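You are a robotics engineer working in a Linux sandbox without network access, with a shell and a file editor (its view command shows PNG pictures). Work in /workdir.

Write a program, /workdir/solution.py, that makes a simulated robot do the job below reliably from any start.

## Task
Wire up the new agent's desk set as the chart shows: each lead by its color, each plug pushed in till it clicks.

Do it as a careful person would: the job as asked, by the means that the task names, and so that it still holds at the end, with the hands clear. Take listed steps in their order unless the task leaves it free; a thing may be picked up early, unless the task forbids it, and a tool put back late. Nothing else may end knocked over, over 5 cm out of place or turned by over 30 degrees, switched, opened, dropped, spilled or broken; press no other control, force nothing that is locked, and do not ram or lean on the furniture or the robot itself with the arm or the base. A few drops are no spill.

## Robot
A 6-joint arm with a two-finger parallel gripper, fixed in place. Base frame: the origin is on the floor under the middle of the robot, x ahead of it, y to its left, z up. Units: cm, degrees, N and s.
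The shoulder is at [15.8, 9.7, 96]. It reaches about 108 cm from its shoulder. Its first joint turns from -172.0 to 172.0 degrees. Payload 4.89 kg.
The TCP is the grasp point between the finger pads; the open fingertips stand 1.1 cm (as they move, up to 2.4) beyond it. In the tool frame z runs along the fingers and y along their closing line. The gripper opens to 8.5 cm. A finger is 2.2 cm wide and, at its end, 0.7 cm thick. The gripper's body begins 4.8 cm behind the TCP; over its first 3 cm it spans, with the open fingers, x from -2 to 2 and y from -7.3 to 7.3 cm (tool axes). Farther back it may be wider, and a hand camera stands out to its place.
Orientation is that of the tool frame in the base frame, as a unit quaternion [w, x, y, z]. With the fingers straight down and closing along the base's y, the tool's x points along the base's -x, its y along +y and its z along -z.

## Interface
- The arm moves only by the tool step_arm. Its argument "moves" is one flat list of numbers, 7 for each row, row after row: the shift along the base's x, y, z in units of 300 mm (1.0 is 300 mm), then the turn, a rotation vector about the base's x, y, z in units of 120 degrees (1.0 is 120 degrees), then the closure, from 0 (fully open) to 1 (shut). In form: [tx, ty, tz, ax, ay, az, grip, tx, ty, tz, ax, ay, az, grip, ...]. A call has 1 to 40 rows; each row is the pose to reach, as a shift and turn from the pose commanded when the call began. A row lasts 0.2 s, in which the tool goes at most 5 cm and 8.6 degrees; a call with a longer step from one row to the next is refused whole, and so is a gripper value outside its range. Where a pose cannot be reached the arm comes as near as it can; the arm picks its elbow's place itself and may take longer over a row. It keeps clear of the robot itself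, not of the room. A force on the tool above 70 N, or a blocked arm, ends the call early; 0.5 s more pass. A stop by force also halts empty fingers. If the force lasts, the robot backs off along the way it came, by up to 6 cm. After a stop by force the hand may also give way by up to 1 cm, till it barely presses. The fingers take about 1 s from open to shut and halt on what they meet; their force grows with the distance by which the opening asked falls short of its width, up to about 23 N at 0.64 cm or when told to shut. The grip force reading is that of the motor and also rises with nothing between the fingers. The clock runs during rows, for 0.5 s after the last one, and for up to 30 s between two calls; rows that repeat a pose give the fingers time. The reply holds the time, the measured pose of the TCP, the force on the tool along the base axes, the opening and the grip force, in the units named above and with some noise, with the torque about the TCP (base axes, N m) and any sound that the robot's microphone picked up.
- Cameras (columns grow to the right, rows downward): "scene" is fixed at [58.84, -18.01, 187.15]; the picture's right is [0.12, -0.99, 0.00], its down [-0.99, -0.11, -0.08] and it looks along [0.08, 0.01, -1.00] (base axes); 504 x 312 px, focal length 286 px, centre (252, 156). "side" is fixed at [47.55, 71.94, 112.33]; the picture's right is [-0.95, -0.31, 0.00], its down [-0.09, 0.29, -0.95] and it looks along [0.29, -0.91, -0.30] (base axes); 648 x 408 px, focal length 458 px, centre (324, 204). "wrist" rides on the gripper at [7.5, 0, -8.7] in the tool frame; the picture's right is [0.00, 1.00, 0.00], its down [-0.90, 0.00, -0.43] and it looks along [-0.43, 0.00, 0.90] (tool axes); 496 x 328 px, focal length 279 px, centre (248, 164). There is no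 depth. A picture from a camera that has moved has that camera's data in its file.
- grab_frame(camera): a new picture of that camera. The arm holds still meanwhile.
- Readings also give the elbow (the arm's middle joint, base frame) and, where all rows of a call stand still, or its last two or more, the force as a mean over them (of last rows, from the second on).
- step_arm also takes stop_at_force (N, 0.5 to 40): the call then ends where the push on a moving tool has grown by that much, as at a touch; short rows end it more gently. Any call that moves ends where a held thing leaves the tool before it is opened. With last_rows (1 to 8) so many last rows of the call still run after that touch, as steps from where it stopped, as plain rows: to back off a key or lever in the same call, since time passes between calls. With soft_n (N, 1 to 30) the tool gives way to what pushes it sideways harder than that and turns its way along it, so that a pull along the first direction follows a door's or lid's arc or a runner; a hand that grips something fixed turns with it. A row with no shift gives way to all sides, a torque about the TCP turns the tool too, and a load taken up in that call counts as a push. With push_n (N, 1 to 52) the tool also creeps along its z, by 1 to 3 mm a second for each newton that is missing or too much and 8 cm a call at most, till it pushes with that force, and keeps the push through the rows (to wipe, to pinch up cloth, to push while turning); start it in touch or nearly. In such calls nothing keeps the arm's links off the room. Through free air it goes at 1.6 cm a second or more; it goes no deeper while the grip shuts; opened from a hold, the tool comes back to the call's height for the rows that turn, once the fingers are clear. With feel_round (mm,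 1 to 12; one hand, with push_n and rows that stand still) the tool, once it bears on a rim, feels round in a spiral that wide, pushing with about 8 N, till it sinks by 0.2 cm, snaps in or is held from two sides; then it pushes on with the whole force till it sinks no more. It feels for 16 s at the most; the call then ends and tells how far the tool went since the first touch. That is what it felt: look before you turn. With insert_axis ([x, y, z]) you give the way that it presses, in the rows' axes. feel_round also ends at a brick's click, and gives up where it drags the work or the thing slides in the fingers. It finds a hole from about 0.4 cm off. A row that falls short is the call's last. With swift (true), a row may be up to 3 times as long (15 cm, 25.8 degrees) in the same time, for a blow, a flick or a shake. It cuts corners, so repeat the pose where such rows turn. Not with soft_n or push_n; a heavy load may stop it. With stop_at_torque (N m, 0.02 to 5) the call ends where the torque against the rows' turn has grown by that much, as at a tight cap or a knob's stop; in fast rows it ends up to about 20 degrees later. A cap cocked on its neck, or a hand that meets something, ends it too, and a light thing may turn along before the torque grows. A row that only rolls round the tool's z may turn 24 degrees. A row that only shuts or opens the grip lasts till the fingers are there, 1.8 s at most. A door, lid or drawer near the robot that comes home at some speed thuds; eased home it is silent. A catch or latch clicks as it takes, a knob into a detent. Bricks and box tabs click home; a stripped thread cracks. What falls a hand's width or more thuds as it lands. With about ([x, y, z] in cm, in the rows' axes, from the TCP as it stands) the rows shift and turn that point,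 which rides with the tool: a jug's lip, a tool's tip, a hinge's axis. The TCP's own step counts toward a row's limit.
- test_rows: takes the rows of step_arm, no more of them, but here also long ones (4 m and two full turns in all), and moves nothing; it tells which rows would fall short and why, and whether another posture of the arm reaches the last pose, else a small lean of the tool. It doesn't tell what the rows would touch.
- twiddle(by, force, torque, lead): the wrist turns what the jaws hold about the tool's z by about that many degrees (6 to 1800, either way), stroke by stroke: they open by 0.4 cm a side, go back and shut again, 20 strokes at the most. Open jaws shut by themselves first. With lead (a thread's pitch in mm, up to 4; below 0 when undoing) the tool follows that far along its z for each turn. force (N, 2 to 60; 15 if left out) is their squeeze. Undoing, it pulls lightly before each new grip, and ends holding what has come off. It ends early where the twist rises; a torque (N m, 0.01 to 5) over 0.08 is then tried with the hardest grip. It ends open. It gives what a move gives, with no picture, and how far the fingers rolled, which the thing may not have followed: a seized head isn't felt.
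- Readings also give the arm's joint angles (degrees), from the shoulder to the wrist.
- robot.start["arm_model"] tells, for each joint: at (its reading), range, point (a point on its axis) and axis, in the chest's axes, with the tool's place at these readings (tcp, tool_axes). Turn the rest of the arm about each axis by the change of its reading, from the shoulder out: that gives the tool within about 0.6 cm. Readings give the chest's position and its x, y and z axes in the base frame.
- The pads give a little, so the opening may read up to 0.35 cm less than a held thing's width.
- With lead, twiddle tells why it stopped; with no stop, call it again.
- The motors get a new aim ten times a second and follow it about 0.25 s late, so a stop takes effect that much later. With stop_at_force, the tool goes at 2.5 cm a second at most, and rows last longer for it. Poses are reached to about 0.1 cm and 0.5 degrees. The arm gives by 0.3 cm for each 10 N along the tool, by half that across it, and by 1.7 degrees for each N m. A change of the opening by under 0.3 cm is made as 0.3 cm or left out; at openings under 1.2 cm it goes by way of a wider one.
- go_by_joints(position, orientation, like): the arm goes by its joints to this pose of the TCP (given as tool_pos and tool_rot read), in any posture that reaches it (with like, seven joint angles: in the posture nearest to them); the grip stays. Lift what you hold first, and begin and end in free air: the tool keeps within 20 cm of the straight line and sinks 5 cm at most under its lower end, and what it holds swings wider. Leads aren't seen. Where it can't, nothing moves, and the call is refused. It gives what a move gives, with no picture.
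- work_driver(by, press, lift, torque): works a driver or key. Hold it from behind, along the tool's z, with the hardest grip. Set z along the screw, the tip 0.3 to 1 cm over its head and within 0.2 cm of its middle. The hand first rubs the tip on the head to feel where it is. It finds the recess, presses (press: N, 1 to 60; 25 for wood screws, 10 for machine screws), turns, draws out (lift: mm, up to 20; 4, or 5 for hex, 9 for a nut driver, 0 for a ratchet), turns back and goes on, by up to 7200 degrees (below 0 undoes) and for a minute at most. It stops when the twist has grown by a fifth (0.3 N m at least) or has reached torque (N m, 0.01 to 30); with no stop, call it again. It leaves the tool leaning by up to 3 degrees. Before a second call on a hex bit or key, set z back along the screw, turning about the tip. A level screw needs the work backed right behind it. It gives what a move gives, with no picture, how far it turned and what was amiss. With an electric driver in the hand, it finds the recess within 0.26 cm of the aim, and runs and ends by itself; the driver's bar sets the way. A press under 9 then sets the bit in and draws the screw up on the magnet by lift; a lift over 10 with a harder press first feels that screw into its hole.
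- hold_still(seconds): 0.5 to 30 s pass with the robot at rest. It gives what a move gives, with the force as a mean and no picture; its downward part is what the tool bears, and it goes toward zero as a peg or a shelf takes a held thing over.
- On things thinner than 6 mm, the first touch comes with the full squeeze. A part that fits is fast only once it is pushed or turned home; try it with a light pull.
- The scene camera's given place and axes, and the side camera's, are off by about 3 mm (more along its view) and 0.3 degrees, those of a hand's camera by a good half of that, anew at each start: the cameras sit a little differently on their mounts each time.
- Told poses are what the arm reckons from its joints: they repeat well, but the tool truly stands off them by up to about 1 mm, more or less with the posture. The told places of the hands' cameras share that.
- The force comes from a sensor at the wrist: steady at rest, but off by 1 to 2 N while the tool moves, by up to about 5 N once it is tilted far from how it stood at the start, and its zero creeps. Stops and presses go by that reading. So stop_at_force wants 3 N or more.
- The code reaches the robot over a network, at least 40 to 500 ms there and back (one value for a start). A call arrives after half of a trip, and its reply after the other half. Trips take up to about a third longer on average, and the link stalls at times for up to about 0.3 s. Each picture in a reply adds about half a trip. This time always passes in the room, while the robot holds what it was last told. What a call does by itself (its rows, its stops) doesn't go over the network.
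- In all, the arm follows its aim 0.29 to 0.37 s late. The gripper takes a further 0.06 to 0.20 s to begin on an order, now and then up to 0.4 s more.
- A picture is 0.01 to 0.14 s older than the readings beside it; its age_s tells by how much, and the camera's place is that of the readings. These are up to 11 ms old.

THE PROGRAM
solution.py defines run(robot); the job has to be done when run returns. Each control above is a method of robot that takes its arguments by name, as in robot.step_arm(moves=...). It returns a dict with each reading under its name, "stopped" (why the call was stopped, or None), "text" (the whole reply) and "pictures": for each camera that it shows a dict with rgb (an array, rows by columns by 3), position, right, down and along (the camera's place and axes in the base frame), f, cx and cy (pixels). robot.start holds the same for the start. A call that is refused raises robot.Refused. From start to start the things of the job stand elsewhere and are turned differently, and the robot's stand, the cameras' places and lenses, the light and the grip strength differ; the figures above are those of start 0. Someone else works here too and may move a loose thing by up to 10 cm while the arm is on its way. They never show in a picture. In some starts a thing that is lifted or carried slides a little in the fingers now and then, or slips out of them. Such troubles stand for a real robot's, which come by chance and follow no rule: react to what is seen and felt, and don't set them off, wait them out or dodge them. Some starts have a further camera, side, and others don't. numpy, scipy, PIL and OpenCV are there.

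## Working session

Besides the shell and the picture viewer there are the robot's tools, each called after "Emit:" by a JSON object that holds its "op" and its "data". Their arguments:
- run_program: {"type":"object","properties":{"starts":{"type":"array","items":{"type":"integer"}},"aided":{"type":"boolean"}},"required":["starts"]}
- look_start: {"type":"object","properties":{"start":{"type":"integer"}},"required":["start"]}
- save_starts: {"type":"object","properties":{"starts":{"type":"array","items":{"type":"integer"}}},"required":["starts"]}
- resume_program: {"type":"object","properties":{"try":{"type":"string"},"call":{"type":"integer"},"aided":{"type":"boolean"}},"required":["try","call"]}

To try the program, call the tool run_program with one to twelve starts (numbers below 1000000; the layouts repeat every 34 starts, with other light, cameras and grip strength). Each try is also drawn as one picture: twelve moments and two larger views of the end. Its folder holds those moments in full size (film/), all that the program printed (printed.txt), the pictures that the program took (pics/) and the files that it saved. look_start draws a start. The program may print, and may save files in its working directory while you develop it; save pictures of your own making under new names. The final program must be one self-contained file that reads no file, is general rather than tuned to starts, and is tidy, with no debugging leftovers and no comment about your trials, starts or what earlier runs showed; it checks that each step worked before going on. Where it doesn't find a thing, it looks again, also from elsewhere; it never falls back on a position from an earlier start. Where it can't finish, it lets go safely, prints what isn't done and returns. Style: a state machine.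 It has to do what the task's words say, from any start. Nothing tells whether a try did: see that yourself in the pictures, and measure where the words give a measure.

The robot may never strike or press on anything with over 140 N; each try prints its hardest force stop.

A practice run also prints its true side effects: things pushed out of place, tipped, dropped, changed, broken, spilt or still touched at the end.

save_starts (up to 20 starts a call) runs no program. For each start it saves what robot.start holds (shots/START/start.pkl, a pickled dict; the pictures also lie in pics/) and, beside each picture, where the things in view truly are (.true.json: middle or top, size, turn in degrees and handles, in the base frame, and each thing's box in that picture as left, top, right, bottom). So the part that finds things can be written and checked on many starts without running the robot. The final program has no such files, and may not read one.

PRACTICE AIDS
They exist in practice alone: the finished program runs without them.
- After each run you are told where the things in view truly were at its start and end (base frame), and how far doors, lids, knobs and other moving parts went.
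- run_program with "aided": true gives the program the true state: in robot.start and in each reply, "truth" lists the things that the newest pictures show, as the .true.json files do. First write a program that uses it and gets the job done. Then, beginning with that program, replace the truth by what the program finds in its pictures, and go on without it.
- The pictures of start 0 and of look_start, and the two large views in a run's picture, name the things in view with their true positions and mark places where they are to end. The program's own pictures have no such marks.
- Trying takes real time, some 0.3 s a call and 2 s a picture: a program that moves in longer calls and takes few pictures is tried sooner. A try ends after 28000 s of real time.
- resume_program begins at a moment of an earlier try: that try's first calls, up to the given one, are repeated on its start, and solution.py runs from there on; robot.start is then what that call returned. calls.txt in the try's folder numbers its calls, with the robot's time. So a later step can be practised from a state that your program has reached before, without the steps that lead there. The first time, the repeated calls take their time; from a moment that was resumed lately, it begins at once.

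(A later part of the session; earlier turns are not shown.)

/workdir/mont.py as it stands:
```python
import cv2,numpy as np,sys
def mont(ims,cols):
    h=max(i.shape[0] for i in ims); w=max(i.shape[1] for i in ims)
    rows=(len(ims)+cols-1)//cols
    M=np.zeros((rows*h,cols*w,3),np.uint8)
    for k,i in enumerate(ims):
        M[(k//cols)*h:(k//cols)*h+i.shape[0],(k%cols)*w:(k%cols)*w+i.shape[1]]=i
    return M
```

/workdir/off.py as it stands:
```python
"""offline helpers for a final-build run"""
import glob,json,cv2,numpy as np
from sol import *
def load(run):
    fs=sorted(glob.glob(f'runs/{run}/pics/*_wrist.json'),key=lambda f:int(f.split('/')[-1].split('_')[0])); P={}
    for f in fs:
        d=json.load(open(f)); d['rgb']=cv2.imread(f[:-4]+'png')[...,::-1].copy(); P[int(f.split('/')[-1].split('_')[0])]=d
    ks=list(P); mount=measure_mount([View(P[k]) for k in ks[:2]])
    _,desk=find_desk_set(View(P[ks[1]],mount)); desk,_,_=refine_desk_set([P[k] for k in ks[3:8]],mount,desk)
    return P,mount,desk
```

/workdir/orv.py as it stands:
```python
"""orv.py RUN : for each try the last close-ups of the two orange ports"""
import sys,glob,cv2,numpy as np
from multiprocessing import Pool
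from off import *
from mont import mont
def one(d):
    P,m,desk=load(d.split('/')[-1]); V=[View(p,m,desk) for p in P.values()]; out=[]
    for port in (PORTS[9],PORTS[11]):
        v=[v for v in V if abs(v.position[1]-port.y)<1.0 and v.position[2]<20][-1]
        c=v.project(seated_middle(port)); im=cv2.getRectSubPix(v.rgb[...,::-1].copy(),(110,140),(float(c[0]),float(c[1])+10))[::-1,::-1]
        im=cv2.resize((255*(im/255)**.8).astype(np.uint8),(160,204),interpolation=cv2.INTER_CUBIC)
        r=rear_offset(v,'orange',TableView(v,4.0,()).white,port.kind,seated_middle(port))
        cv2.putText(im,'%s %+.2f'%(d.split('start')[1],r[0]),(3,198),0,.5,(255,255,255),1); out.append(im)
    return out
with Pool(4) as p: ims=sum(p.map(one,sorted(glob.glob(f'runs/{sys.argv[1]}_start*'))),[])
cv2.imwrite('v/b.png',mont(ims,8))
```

View /workdir/v/b.png

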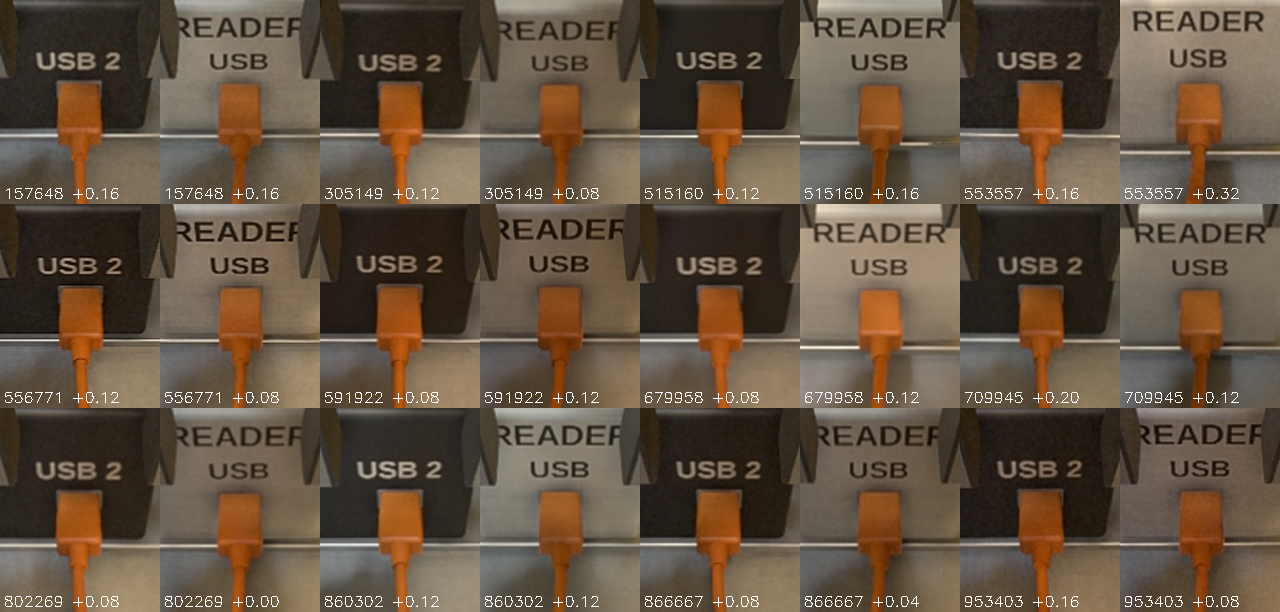

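Emit:
{"op": "run_program", "data": {"starts": [115833,905485,696216,856610,241515,417215,812670,640027,724525,451066,375968,858005]}}

```text
start 115833: the program ran to its end; ended at 1080 s after 631 calls; force stops 0; side effects: none; picture: runs/072_start115833/film.png
truly, at the start (base frame, cm): red lead middle [56.7, -6.2, 74.3]; red plug middle [65.5, 1.2, 74.5], turned -65.0 degrees; red plug middle [68.1, -4.2, 74.5], turned -65.0 degrees; green lead middle [55.7, 14.0, 74.3]; green plug middle [67.2, 12.2, 74.5], turned -114.0 degrees; green plug middle [64.8, 6.7, 74.5], turned -114.0 degrees; blue lead middle [44.2, -24.7, 74.3]; blue plug middle [55.0, -20.4, 74.6], turned -82.0 degrees; blue plug middle [55.7, -27.1, 74.6], turned -87.0 degrees; yellow lead middle [57.1, -18.5, 74.3]; yellow plug middle [66.2, -11.3, 74.6], turned -67.0 degrees; yellow plug middle [68.5, -16.8, 74.6], turned -66.0 degrees; purple lead middle [52.4, -44.4, 74.3]; purple plug middle [63.6, -46.3, 74.5], turned -115.0 degrees; purple plug middle [61.1, -51.7, 74.5], turned -115.0 degrees; orange lead middle [55.4, -36.3, 74.3]
truly, at the end (base frame, cm): red lead middle [59.3, 17.7, 75.8]; red plug middle [70.3, 21.5, 77.3], turned -90.0 degrees; red plug middle [70.3, 13.7, 77.3], turned -90.0 degrees; green lead middle [59.5, 3.2, 75.7]; green plug middle [70.3, 8.3, 77.3], turned -90.0 degrees; green plug middle [70.3, 0.5, 77.3], turned -90.0 degrees; blue lead middle [59.8, -13.0, 75.7]; blue plug middle [70.3, -5.5, 77.3], turned -90.0 degrees; blue plug middle [70.3, -20.5, 77.3], turned -90.0 degrees; yellow lead middle [60.0, -20.2, 75.7]; yellow plug middle [70.3, -11.5, 77.3], turned -90.0 degrees; yellow plug middle [70.3, -29.0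, 77.3], turned -90.0 degrees; purple lead middle [59.6, -41.8, 75.8]; purple plug middle [70.1, -35.0, 77.3], turned -90.0 degrees; purple plug middle [70.1, -48.8, 77.3], turned -90.0 degrees; orange lead middle [59.8, -49.1, 75.7]
The blue lead is caught; putting it back.
The plug in the computer LAN port is not surely home; pressing it again.
The plug in the phone PC port is not surely home; pressing it again.
All twelve plugs have clicked home.

start 905485: the program ran to its end; ended at 875 s after 584 calls; force stops 0; side effects: none; picture: runs/072_start905485/film.png
truly, at the start (base frame, cm): red lead middle [60.4, -8.5, 74.3]; red plug middle [70.5, -2.7, 74.5], turned -75.0 degrees; red plug middle [72.0, -8.5, 74.5], turned -76.0 degrees; green lead middle [47.2, -1.8, 74.3]; green plug middle [57.8, 3.1, 74.5], turned -80.0 degrees; green plug middle [58.8, -2.9, 74.5], turned -80.0 degrees; blue lead middle [51.9, -26.2, 74.3]; blue plug middle [63.3, -24.2, 74.6], turned -95.0 degrees; blue plug middle [62.8, -30.2, 74.6], turned -95.0 degrees; yellow lead middle [60.7, -15.8, 74.5]; yellow plug middle [71.8, -13.3, 74.6], turned -94.0 degrees; yellow plug middle [71.9, -19.6, 74.6], turned -96.0 degrees; purple lead middle [47.8, -60.4, 74.3]; purple plug middle [55.6, -52.1, 74.5], turned -59.0 degrees; purple plug middle [58.7, -57.3, 74.5], turned -59.0 degrees; orange lead middle [56.2, -47.6, 74.3]
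truly, at the end (base frame, cm): red lead middle [64.3, 12.6, 75.8]; red plug middle [75.3, 16.5, 77.3], turned -90.0 degrees; red plug middle [75.3, 8.7, 77.3], turned -90.0 degrees; green lead middle [64.4, -1.2, 75.8]; green plug middle [75.3, 3.3, 77.3], turned -90.0 degrees; green plug middle [75.3, -4.5, 77.3], turned -90.0 degrees; blue lead middle [64.7, -17.9, 75.8]; blue plug middle [75.3, -10.5, 77.3], turned -90.0 degrees; blue plug middle [75.3, -25.5, 77.3], turned -90.0 degrees; yellow lead middle [65.0, -25.2, 75.7]; yellow plug middle [75.3, -16.5, 77.3], turned -90.0 degrees; yellow plug middle [75.3, -34.0, 77.3], turned -90.0 degrees; purple lead middle [64.6, -46.9, 75.8]; purple plug middle [75.1, -40.0, 77.3], turned -90.0 degrees; purple plug middle [75.1, -53.8, 77.3], turned -90.0 degrees; orange lead middle [64.8, -53.8, 75.7]
All twelve plugs have clicked home.

start 696216: the program ran to its end; ended at 895 s after 496 calls; force stops 0; side effects: none; picture: runs/072_start696216/film.png
truly, at the start (base frame, cm): red lead middle [61.1, -0.3, 74.3]; red plug middle [71.7, 4.5, 74.5], turned -80.0 degrees; red plug middle [72.7, -1.4, 74.5], turned -80.0 degrees; green lead middle [61.4, 16.1, 74.3]; green plug middle [72.9, 14.8, 74.5], turned -111.0 degrees; green plug middle [70.7, 9.3, 74.5], turned -111.0 degrees; blue lead middle [60.9, -32.8, 74.5]; blue plug middle [67.6, -23.5, 74.6], turned -51.0 degrees; blue plug middle [71.5, -28.0, 74.6], turned -53.0 degrees; yellow lead middle [56.5, -18.2, 74.3]; yellow plug middle [66.3, -12.2, 74.6], turned -74.0 degrees; yellow plug middle [68.0, -18.0, 74.6], turned -74.0 degrees; purple lead middle [49.0, -52.3, 74.1]; purple plug middle [60.3, -53.1, 74.5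], turned -109.0 degrees; purple plug middle [58.3, -58.7, 74.5], turned -109.0 degrees; orange lead middle [61.3, -39.8, 74.3]
truly, at the end (base frame, cm): red lead middle [69.4, 13.4, 75.8]; red plug middle [80.3, 16.5, 77.3], turned -90.0 degrees; red plug middle [80.3, 8.7, 77.3], turned -90.0 degrees; green lead middle [69.3, -0.5, 75.8]; green plug middle [80.3, 3.3, 77.3], turned -90.0 degrees; green plug middle [80.3, -4.5, 77.3], turned -90.0 degrees; blue lead middle [69.7, -17.9, 75.7]; blue plug middle [80.3, -10.5, 77.3], turned -90.0 degrees; blue plug middle [80.3, -25.5, 77.3], turned -90.0 degrees; yellow lead middle [70.0, -25.3, 75.8]; yellow plug middle [80.3, -16.5, 77.3], turned -90.0 degrees; yellow plug middle [80.3, -34.0, 77.3], turned -90.0 degrees; purple lead middle [69.6, -46.8, 75.8]; purple plug middle [80.1, -40.0, 77.3], turned -90.0 degrees; purple plug middle [80.1, -53.8, 77.3], turned -90.0 degrees; orange lead middle [69.8, -54.1, 75.7]
The plug in the computer USB 2 port is not surely home; pressing it again.
All twelve plugs have clicked home.

start 856610: the program ran to its end; ended at 946 s after 606 calls; force stops 0; side effects: none; picture: runs/072_start856610/film.png
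truly, at the start (base frame, cm): red lead middle [58.8, -5.8, 74.3]; red plug middle [68.3, 0.9, 74.5], turned -70.0 degrees; red plug middle [70.4, -4.7, 74.5], turned -70.0 degrees; green lead middle [47.1, 12.8, 74.3]; green plug middle [58.5, 10.9, 74.5], turned -115.0 degrees; green plug middle [56.0, 5.4, 74.5], turned -115.0 degrees; blue lead middle [60.3, -19.4, 74.4]; blue plug middle [70.3, -25.0, 74.7], turned -132.0 degrees; blue plug middle [66.5, -29.2, 74.7], turned -132.0 degrees; yellow lead middle [61.0, -21.3, 74.4]; yellow plug middle [69.7, -13.7, 74.7], turned -64.0 degrees; yellow plug middle [72.3, -19.1, 74.6], turned -65.0 degrees; purple lead middle [53.1, -61.6, 74.3]; purple plug middle [60.2, -52.7, 74.5], turned -54.0 degrees; purple plug middle [63.7, -57.5, 74.5], turned -54.0 degrees; orange lead middle [56.8, -48.5, 74.3]
truly, at the end (base frame, cm): red lead middle [64.3, 12.5, 75.8]; red plug middle [75.3, 16.5, 77.3], turned -90.0 degrees; red plug middle [75.3, 8.7, 77.3], turned -90.0 degrees; green lead middle [64.4, -0.8, 75.7]; green plug middle [75.3, 3.3, 77.3], turned -90.0 degrees; green plug middle [75.3, -4.5, 77.3], turned -90.0 degrees; blue lead middle [64.7, -17.7, 75.7]; blue plug middle [75.3, -10.5, 77.3], turned -90.0 degrees; blue plug middle [75.3, -25.5, 77.3], turned -90.0 degrees; yellow lead middle [65.0, -25.2, 75.7]; yellow plug middle [75.3, -16.5, 77.3], turned -90.0 degrees; yellow plug middle [75.3, -34.0, 77.3], turned -90.0 degrees; purple lead middle [64.6, -46.7, 75.8]; purple plug middle [75.1, -40.0, 77.3], turned -90.0 degrees; purple plug middle [75.1, -53.8, 77.3], turned -90.0 degrees; orange lead middle [64.8, -54.1, 75.7]
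The plug in the headset amp PHONE port is not surely home; pressing it again.
The plug in the phone PC port is not surely home; pressing it again.
All twelve plugs have clicked home.

start 241515: the program ran to its end; ended at 822 s after 481 calls; force stops 0; side effects: none; picture: runs/072_start241515/film.png
truly, at the start (base frame, cm): red lead middle [61.4, -1.7, 74.3]; red plug middle [70.8, 4.6, 74.5], turned -70.0 degrees; red plug middle [73.2, -0.9, 74.5], turned -75.0 degrees; green lead middle [66.6, 17.1, 74.3]; green plug middle [75.1, 24.9, 74.5], turned -63.0 degrees; green plug middle [77.9, 19.6, 74.5], turned -62.0 degrees; blue lead middle [64.4, -25.7, 74.5]; blue plug middle [75.6, -22.5, 74.6], turned -90.0 degrees; blue plug middle [75.5, -28.5, 74.6], turned -89.0 degrees; yellow lead middle [67.7, -13.3, 74.3]; yellow plug middle [79.6, -11.6, 74.6], turned -92.0 degrees; yellow plug middle [77.9, -16.5, 74.6], turned -91.0 degrees; purple lead middle [57.1, -45.3, 74.3]; purple plug middle [68.5, -45.5, 74.5], turned -107.0 degrees; purple plug middle [66.7, -51.3, 74.5], turned -107.0 degrees; orange lead middle [61.5, -33.2, 74.4]
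truly, at the end (base frame, cm): red lead middle [74.3, 17.6, 75.8]; red plug middle [85.3, 21.5, 77.3], turned -90.0 degrees; red plug middle [85.3, 13.7, 77.3], turned -90.0 degrees; green lead middle [74.3, 4.3, 75.8]; green plug middle [85.3, 8.3, 77.3], turned -90.0 degrees; green plug middle [85.3, 0.5, 77.3], turned -90.0 degrees; blue lead middle [74.7, -13.2, 75.7]; blue plug middle [85.3, -5.5, 77.3], turned -90.0 degrees; blue plug middle [85.3, -20.5, 77.3], turned -90.0 degrees; yellow lead middle [75.0, -20.3, 75.7]; yellow plug middle [85.3, -11.5, 77.3], turned -90.0 degrees; yellow plug middle [85.3, -29.0, 77.3], turned -90.0 degrees; purple lead middle [74.6, -41.8, 75.8]; purple plug middle [85.1, -35.0, 77.3], turned -90.0 degrees; purple plug middle [85.1, -48.8, 77.3], turned -90.0 degrees; orange lead middle [74.8, -48.9, 75.7]
All twelve plugs have clicked home.

start 417215: the program ran to its end; ended at 829 s after 559 calls; force stops 0; side effects: none; picture: runs/072_start417215/film.png
truly, at the start (base frame, cm): red lead middle [61.9, -6.4, 74.4]; red plug middle [73.1, -3.5, 74.6], turned -88.0 degrees; red plug middle [73.1, -9.4, 74.5], turned -91.0 degrees; green lead middle [62.0, -0.6, 74.4]; green plug middle [71.5, 6.1, 74.5], turned -70.0 degrees; green plug middle [73.6, 0.5, 74.5], turned -71.0 degrees; blue lead middle [49.0, -32.4, 74.4]; blue plug middle [58.4, -25.5, 74.6], turned -70.0 degrees; blue plug middle [60.5, -31.3, 74.8], turned -69.0 degrees; yellow lead middle [55.4, -22.3, 74.3]; yellow plug middle [63.4, -14.2, 74.6], turned -57.0 degrees; yellow plug middle [66.6, -19.2, 74.6], turned -57.0 degrees; purple lead middle [48.2, -62.0, 74.3]; purple plug middle [55.6, -53.4, 74.5], turned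 -56.0 degrees; purple plug middle [59.0, -58.4, 74.5], turned -56.0 degrees; orange lead middle [55.9, -34.3, 74.3]
truly, at the end (base frame, cm): red lead middle [64.3, 12.4, 75.8]; red plug middle [75.3, 16.5, 77.3], turned -90.0 degrees; red plug middle [75.3, 8.7, 77.3], turned -90.0 degrees; green lead middle [64.5, -2.0, 75.9]; green plug middle [75.3, -4.5, 77.3], turned 90.0 degrees; green plug middle [75.4, 3.3, 77.3], turned 90.0 degrees; blue lead middle [64.7, -17.9, 75.7]; blue plug middle [75.3, -10.5, 77.3], turned -90.0 degrees; blue plug middle [75.3, -25.5, 77.3], turned -90.0 degrees; yellow lead middle [65.0, -25.1, 75.7]; yellow plug middle [75.3, -16.5, 77.3], turned -90.0 degrees; yellow plug middle [75.3, -34.0, 77.3], turned -90.0 degrees; purple lead middle [64.6, -46.9, 75.7]; purple plug middle [75.1, -40.0, 77.3], turned -90.0 degrees; purple plug middle [75.1, -53.8, 77.3], turned -90.0 degrees; orange lead middle [64.8, -54.1, 75.8]
All twelve plugs have clicked home.

start 812670: the program ran to its end; ended at 790 s after 459 calls; force stops 0; side effects: none; picture: runs/072_start812670/film.png
truly, at the start (base frame, cm): red lead middle [62.1, 2.9, 74.3]; red plug middle [73.7, 3.1, 74.5], turned -104.0 degrees; red plug middle [72.3, -2.7, 74.5], turned -104.0 degrees; green lead middle [63.2, 22.9, 74.3]; green plug middle [74.4, 20.0, 74.5], turned -119.0 degrees; green plug middle [71.5, 14.8, 74.5], turned -119.0 degrees; blue lead middle [54.9, -29.0, 74.3]; blue plug middle [65.1, -23.6, 74.7], turned -77.0 degrees; blue plug middle [66.5, -29.4, 74.6], turned -77.0 degrees; yellow lead middle [65.6, -23.9, 74.3]; yellow plug middle [72.9, -14.9, 74.6], turned -54.0 degrees; yellow plug middle [76.4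, -19.7, 74.6], turned -54.0 degrees; purple lead middle [55.4, -58.6, 74.3]; purple plug middle [63.3, -50.5, 74.5], turned -60.0 degrees; purple plug middle [66.3, -55.7, 74.5], turned -60.0 degrees; orange lead middle [60.4, -36.9, 74.3]
truly, at the end (base frame, cm): red lead middle [69.5, 13.9, 75.7]; red plug middle [80.3, 16.5, 77.3], turned -90.0 degrees; red plug middle [80.3, 8.7, 77.3], turned -90.0 degrees; green lead middle [69.3, -0.6, 75.8]; green plug middle [80.3, 3.3, 77.3], turned -90.0 degrees; green plug middle [80.3, -4.5, 77.3], turned -90.0 degrees; blue lead middle [69.7, -17.9, 75.7]; blue plug middle [80.3, -10.5, 77.3], turned -90.0 degrees; blue plug middle [80.3, -25.5, 77.3], turned -90.0 degrees; yellow lead middle [70.0, -25.4, 75.8]; yellow plug middle [80.3, -16.5, 77.3], turned -90.0 degrees; yellow plug middle [80.3, -34.0, 77.3], turned -90.0 degrees; purple lead middle [69.6, -46.9, 75.8]; purple plug middle [80.1, -40.0, 77.3], turned -90.0 degrees; purple plug middle [80.1, -53.8, 77.3], turned -90.0 degrees; orange lead middle [69.8, -54.1, 75.7]
All twelve plugs have clicked home.

start 640027: the program ran to its end; ended at 1053 s after 602 calls; force stops 0; side effects: none; picture: runs/072_start640027/film.png
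truly, at the start (base frame, cm): red lead middle [60.7, -6.7, 74.3]; red plug middle [71.9, -3.9, 74.5], turned -91.0 degrees; red plug middle [71.8, -9.9, 74.5], turned -91.0 degrees; green lead middle [63.9, 11.0, 74.3]; green plug middle [75.5, 10.6, 74.5], turned -107.0 degrees; green plug middle [73.8, 4.8, 74.5], turned -107.0 degrees; blue lead middle [54.9, -30.7, 74.4]; blue plug middle [63.8, -23.2, 74.7], turned -65.0 degrees; blue plug middle [66.3, -28.7, 74.6], turned -65.0 degrees; yellow lead middle [61.1, -23.0, 74.3]; yellow plug middle [69.4, -14.9, 74.6], turned -61.0 degrees; yellow plug middle [72.3, -20.2, 74.6], turned -61.0 degrees; purple lead middle [51.9, -52.4, 74.2]; purple plug middle [63.0, -50.3, 74.5], turned -95.0 degrees; purple plug middle [62.5, -56.3, 74.5], turned -95.0 degrees; orange lead middle [64.1, -39.0, 74.3]
truly, at the end (base frame, cm): red lead middle [69.3, 12.5, 75.8]; red plug middle [80.3, 16.5, 77.3], turned -90.0 degrees; red plug middle [80.3, 8.7, 77.3], turned -90.0 degrees; green lead middle [69.4, -0.9, 75.7]; green plug middle [80.3, 3.3, 77.3], turned -90.0 degrees; green plug middle [80.3, -4.5, 77.3], turned -90.0 degrees; blue lead middle [69.7, -18.1, 75.8]; blue plug middle [80.3, -10.5, 77.3], turned -90.0 degrees; blue plug middle [80.3, -25.5, 77.3], turned -90.0 degrees; yellow lead middle [70.0, -25.0, 75.7]; yellow plug middle [80.3, -16.5, 77.3], turned -90.0 degrees; yellow plug middle [80.3, -34.0, 77.3], turned -90.0 degrees; purple lead middle [69.6, -46.8, 75.8]; purple plug middle [80.1, -40.0, 77.3], turned -90.0 degrees; purple plug middle [80.1, -53.8, 77.3], turned -90.0 degrees; orange lead middle [69.8, -54.1, 75.8]
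The plug in the headset amp PHONE port is not surely home; pressing it again.
The blue lead is caught; putting it back.
The plug in the computer LAN port is not surely home; pressing it again.
The plug in the phone PC port is not surely home; pressing it again.
All twelve plugs have clicked home.

start 724525: the program ran to its end; ended at 810 s after 443 calls; force stops 0; side effects: none; picture: runs/072_start724525/film.png
truly, at the start (base frame, cm): red lead middle [56.2, -14.7, 74.3]; red plug middle [67.0, -10.2, 74.5], turned -82.0 degrees; red plug middle [67.7, -16.2, 74.5], turned -82.0 degrees; green lead middle [41.1, 3.8, 74.2]; green plug middle [52.6, 5.4, 74.5], turned -97.0 degrees; green plug middle [51.8, -0.6, 74.5], turned -97.0 degrees; blue lead middle [44.5, -31.3, 74.3]; blue plug middle [56.0, -29.9, 74.6], turned -98.0 degrees; blue plug middle [55.1, -35.8, 74.6], turned -98.0 degrees; yellow lead middle [52.5, -25.6, 74.3]; yellow plug middle [62.6, -21.7, 74.6], turned -74.0 degrees; yellow plug middle [64.3, -27.5, 74.6], turned -74.0 degrees; purple lead middle [41.6, -53.7, 74.2]; purple plug middle [52.3, -49.7, 74.5], turned -85.0 degrees; purple plug middle [52.8, -55.6, 74.5], turned -85.0 degrees; orange lead middle [54.7, -57.5, 74.4]
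truly, at the end (base frame, cm): red lead middle [59.3, 7.6, 75.8]; red plug middle [70.3, 11.5, 77.3], turned -90.0 degrees; red plug middle [70.3, 3.7, 77.3], turned -90.0 degrees; green lead middle [59.5, -7.0, 75.7]; green plug middle [70.3, -1.7, 77.3], turned -90.0 degrees; green plug middle [70.3, -9.5, 77.3], turned -90.0 degrees; blue lead middle [59.7, -23.0, 75.8]; blue plug middle [70.3, -15.5, 77.3], turned -90.0 degrees; blue plug middle [70.3, -30.5, 77.3], turned -90.0 degrees; yellow lead middle [60.1, -29.3, 75.7]; yellow plug middle [70.3, -21.5, 77.3], turned -90.0 degrees; yellow plug middle [70.3, -39.0, 77.3], turned -90.0 degrees; purple lead middle [59.7, -51.3, 75.8]; purple plug middle [70.1, -45.0, 77.3], turned -90.0 degrees; purple plug middle [70.1, -58.8, 77.3], turned -90.0 degrees; orange lead middle [59.8, -59.1, 75.7]
All twelve plugs have clicked home.

start 451066: the program ran to its end; ended at 1057 s after 623 calls; force stops 0; side effects: none; picture: runs/072_start451066/film.png
truly, at the start (base frame, cm): red lead middle [61.8, 0.0, 74.3]; red plug middle [71.5, 6.3, 74.5], turned -72.0 degrees; red plug middle [73.3, 0.6, 74.5], turned -72.0 degrees; green lead middle [49.2, 10.3, 74.3]; green plug middle [60.8, 9.2, 74.5], turned -110.0 degrees; green plug middle [58.7, 3.6, 74.6], turned -110.0 degrees; blue lead middle [54.6, -17.7, 74.5]; blue plug middle [66.0, -19.7, 74.7], turned -115.0 degrees; blue plug middle [63.4, -25.1, 74.6], turned -115.0 degrees; yellow lead middle [58.1, -12.4, 74.3]; yellow plug middle [68.0, -6.5, 74.6], turned -74.0 degrees; yellow plug middle [69.7, -12.3, 74.6], turned -74.0 degrees; purple lead middle [58.7, -57.6, 74.3]; purple plug middle [69.9, -55.9, 74.5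], turned -97.0 degrees; purple plug middle [69.2, -61.9, 74.5], turned -97.0 degrees; orange lead middle [54.2, -36.2, 74.3]
truly, at the end (base frame, cm): red lead middle [64.3, 17.6, 75.7]; red plug middle [75.4, 21.5, 77.3], turned -90.0 degrees; red plug middle [75.4, 13.7, 77.3], turned -90.0 degrees; green lead middle [64.4, 3.5, 75.8]; green plug middle [75.3, 8.3, 77.3], turned -90.0 degrees; green plug middle [75.3, 0.5, 77.3], turned -90.0 degrees; blue lead middle [64.7, -13.0, 75.8]; blue plug middle [75.3, -5.5, 77.3], turned -90.0 degrees; blue plug middle [75.3, -20.5, 77.3], turned -90.0 degrees; yellow lead middle [65.0, -20.3, 75.7]; yellow plug middle [75.3, -11.6, 77.3], turned -90.0 degrees; yellow plug middle [75.3, -29.1, 77.3], turned -90.0 degrees; purple lead middle [64.6, -41.9, 75.7]; purple plug middle [75.1, -35.1, 77.3], turned -90.0 degrees; purple plug middle [75.1, -48.9, 77.3], turned -90.0 degrees; orange lead middle [64.8, -49.2, 75.8]
All twelve plugs have clicked home.

start 375968: the program ran to its end; ended at 876 s after 524 calls; force stops 0; side effects: none; picture: runs/072_start375968/film.png
truly, at the start (base frame, cm): red lead middle [60.2, -1.4, 74.3]; red plug middle [71.8, -1.3, 74.5], turned -104.0 degrees; red plug middle [70.3, -7.1, 74.5], turned -104.0 degrees; green lead middle [60.9, 11.8, 74.3]; green plug middle [70.9, 17.7, 74.5], turned -75.0 degrees; green plug middle [72.5, 11.9, 74.5], turned -75.0 degrees; blue lead middle [50.9, -22.3, 74.4]; blue plug middle [62.5, -22.7, 74.6], turned -107.0 degrees; blue plug middle [60.6, -28.5, 74.7], turned -107.0 degrees; yellow lead middle [61.4, -19.4, 74.3]; yellow plug middle [70.1, -16.7, 74.6], turned -60.0 degrees; yellow plug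 middle [73.1, -21.9, 74.6], turned -60.0 degrees; purple lead middle [57.7, -46.3, 74.3]; purple plug middle [69.0, -46.9, 74.5], turned -109.0 degrees; purple plug middle [67.1, -52.6, 74.5], turned -109.0 degrees; orange lead middle [56.6, -31.4, 74.3]
truly, at the end (base frame, cm): red lead middle [64.3, 17.7, 75.8]; red plug middle [75.3, 21.5, 77.3], turned -90.0 degrees; red plug middle [75.3, 13.7, 77.3], turned -90.0 degrees; green lead middle [64.4, 3.6, 75.7]; green plug middle [75.3, 8.3, 77.3], turned -90.0 degrees; green plug middle [75.3, 0.5, 77.3], turned -90.0 degrees; blue lead middle [64.7, -13.0, 75.8]; blue plug middle [75.3, -5.5, 77.3], turned -90.0 degrees; blue plug middle [75.3, -20.5, 77.3], turned -90.0 degrees; yellow lead middle [65.6, -18.3, 75.7]; yellow plug middle [75.3, -11.5, 77.3], turned -90.0 degrees; yellow plug middle [75.3, -29.0, 77.3], turned -90.0 degrees; purple lead middle [64.8, -41.5, 75.8]; purple plug middle [75.1, -35.0, 77.3], turned -90.0 degrees; purple plug middle [75.1, -48.8, 77.3], turned -90.0 degrees; orange lead middle [64.8, -49.1, 75.7]
All twelve plugs have clicked home.

start 858005: the program ran to its end; ended at 905 s after 447 calls; force stops 0; side effects: none; picture: runs/072_start858005/film.png
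truly, at the start (base frame, cm): red lead middle [61.7, 1.3, 74.3]; red plug middle [73.7, 1.8, 74.5], turned -130.0 degrees; red plug middle [69.9, -2.8, 74.5], turned -130.0 degrees; green lead middle [54.5, 6.4, 74.3]; green plug middle [65.3, 10.7, 74.5], turned -83.0 degrees; green plug middle [66.0, 4.8, 74.5], turned -83.0 degrees; blue lead middle [52.3, -41.1, 74.3]; blue plug middle [61.2, -33.7, 74.6], turned -66.0 degrees; blue plug middle [63.7, -39.2, 74.6], turned -66.0 degrees; yellow lead middle [53.0, -19.3, 74.3]; yellow plug middle [64.6, -19.3, 74.6], turned -105.0 degrees; yellow plug middle [63.0, -25.1, 74.6], turned -105.0 degrees; purple lead middle [61.7, -56.7, 74.3]; purple plug middle [73.4, -55.2, 74.5], turned -121.0 degrees; purple plug middle [70.4, -60.4, 74.5], turned -121.0 degrees; orange lead middle [54.6, -52.4, 74.3]
truly, at the end (base frame, cm): red lead middle [65.9, 3.3, 75.8]; red plug middle [75.4, 11.5, 77.3], turned -90.0 degrees; red plug middle [75.4, 3.7, 77.3], turned -90.0 degrees; green lead middle [64.3, -5.7, 75.8]; green plug middle [75.3, -1.7, 77.3], turned -90.0 degrees; green plug middle [75.3, -9.5, 77.3], turned -90.0 degrees; blue lead middle [64.7, -23.0, 75.7]; blue plug middle [75.3, -15.5, 77.3], turned -90.0 degrees; blue plug middle [75.3, -30.6, 77.3], turned -90.0 degrees; yellow lead middle [64.9, -30.3, 75.8]; yellow plug middle [75.3, -21.5, 77.3], turned -90.0 degrees; yellow plug middle [75.3, -39.0, 77.3], turned -90.0 degrees; purple lead middle [65.1, -54.2, 75.8]; purple plug middle [75.1, -45.0, 77.3], turned -90.0 degrees; purple plug middle [75.1, -58.9, 77.3], turned -90.0 degrees; orange lead middle [64.8, -59.2, 75.9]
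All twelve plugs have clicked home.
```

```bash
cd /workdir && python orv.py 072; cmp solution.py final_071.py && echo same
```

```text
same
```

View /workdir/v/b.png

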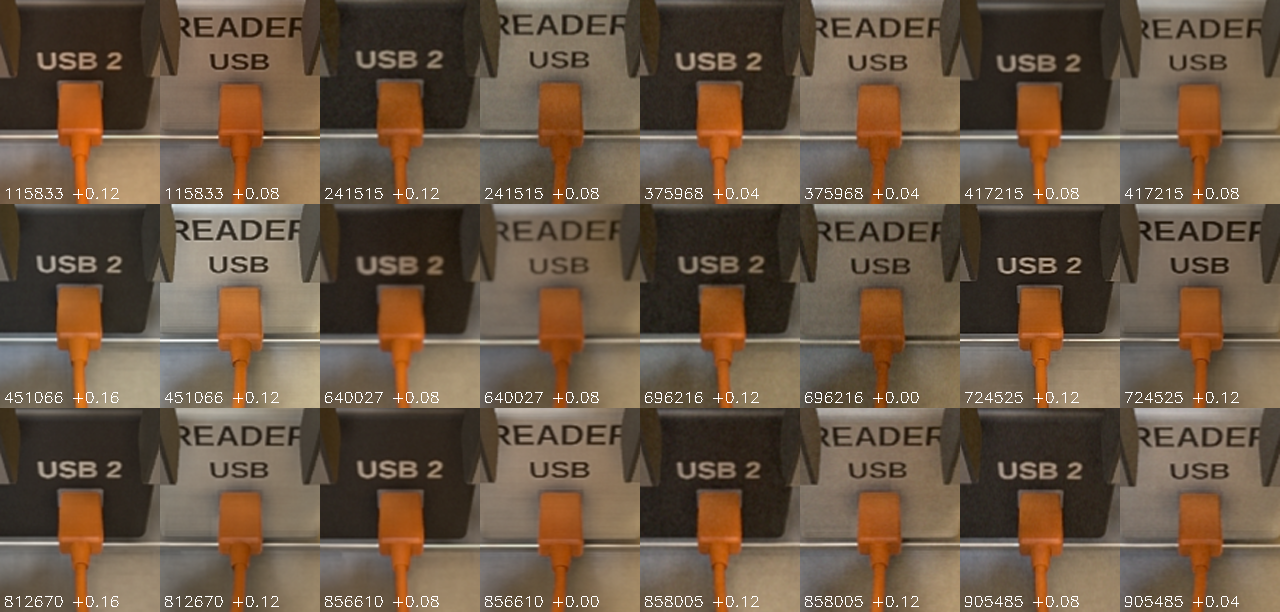

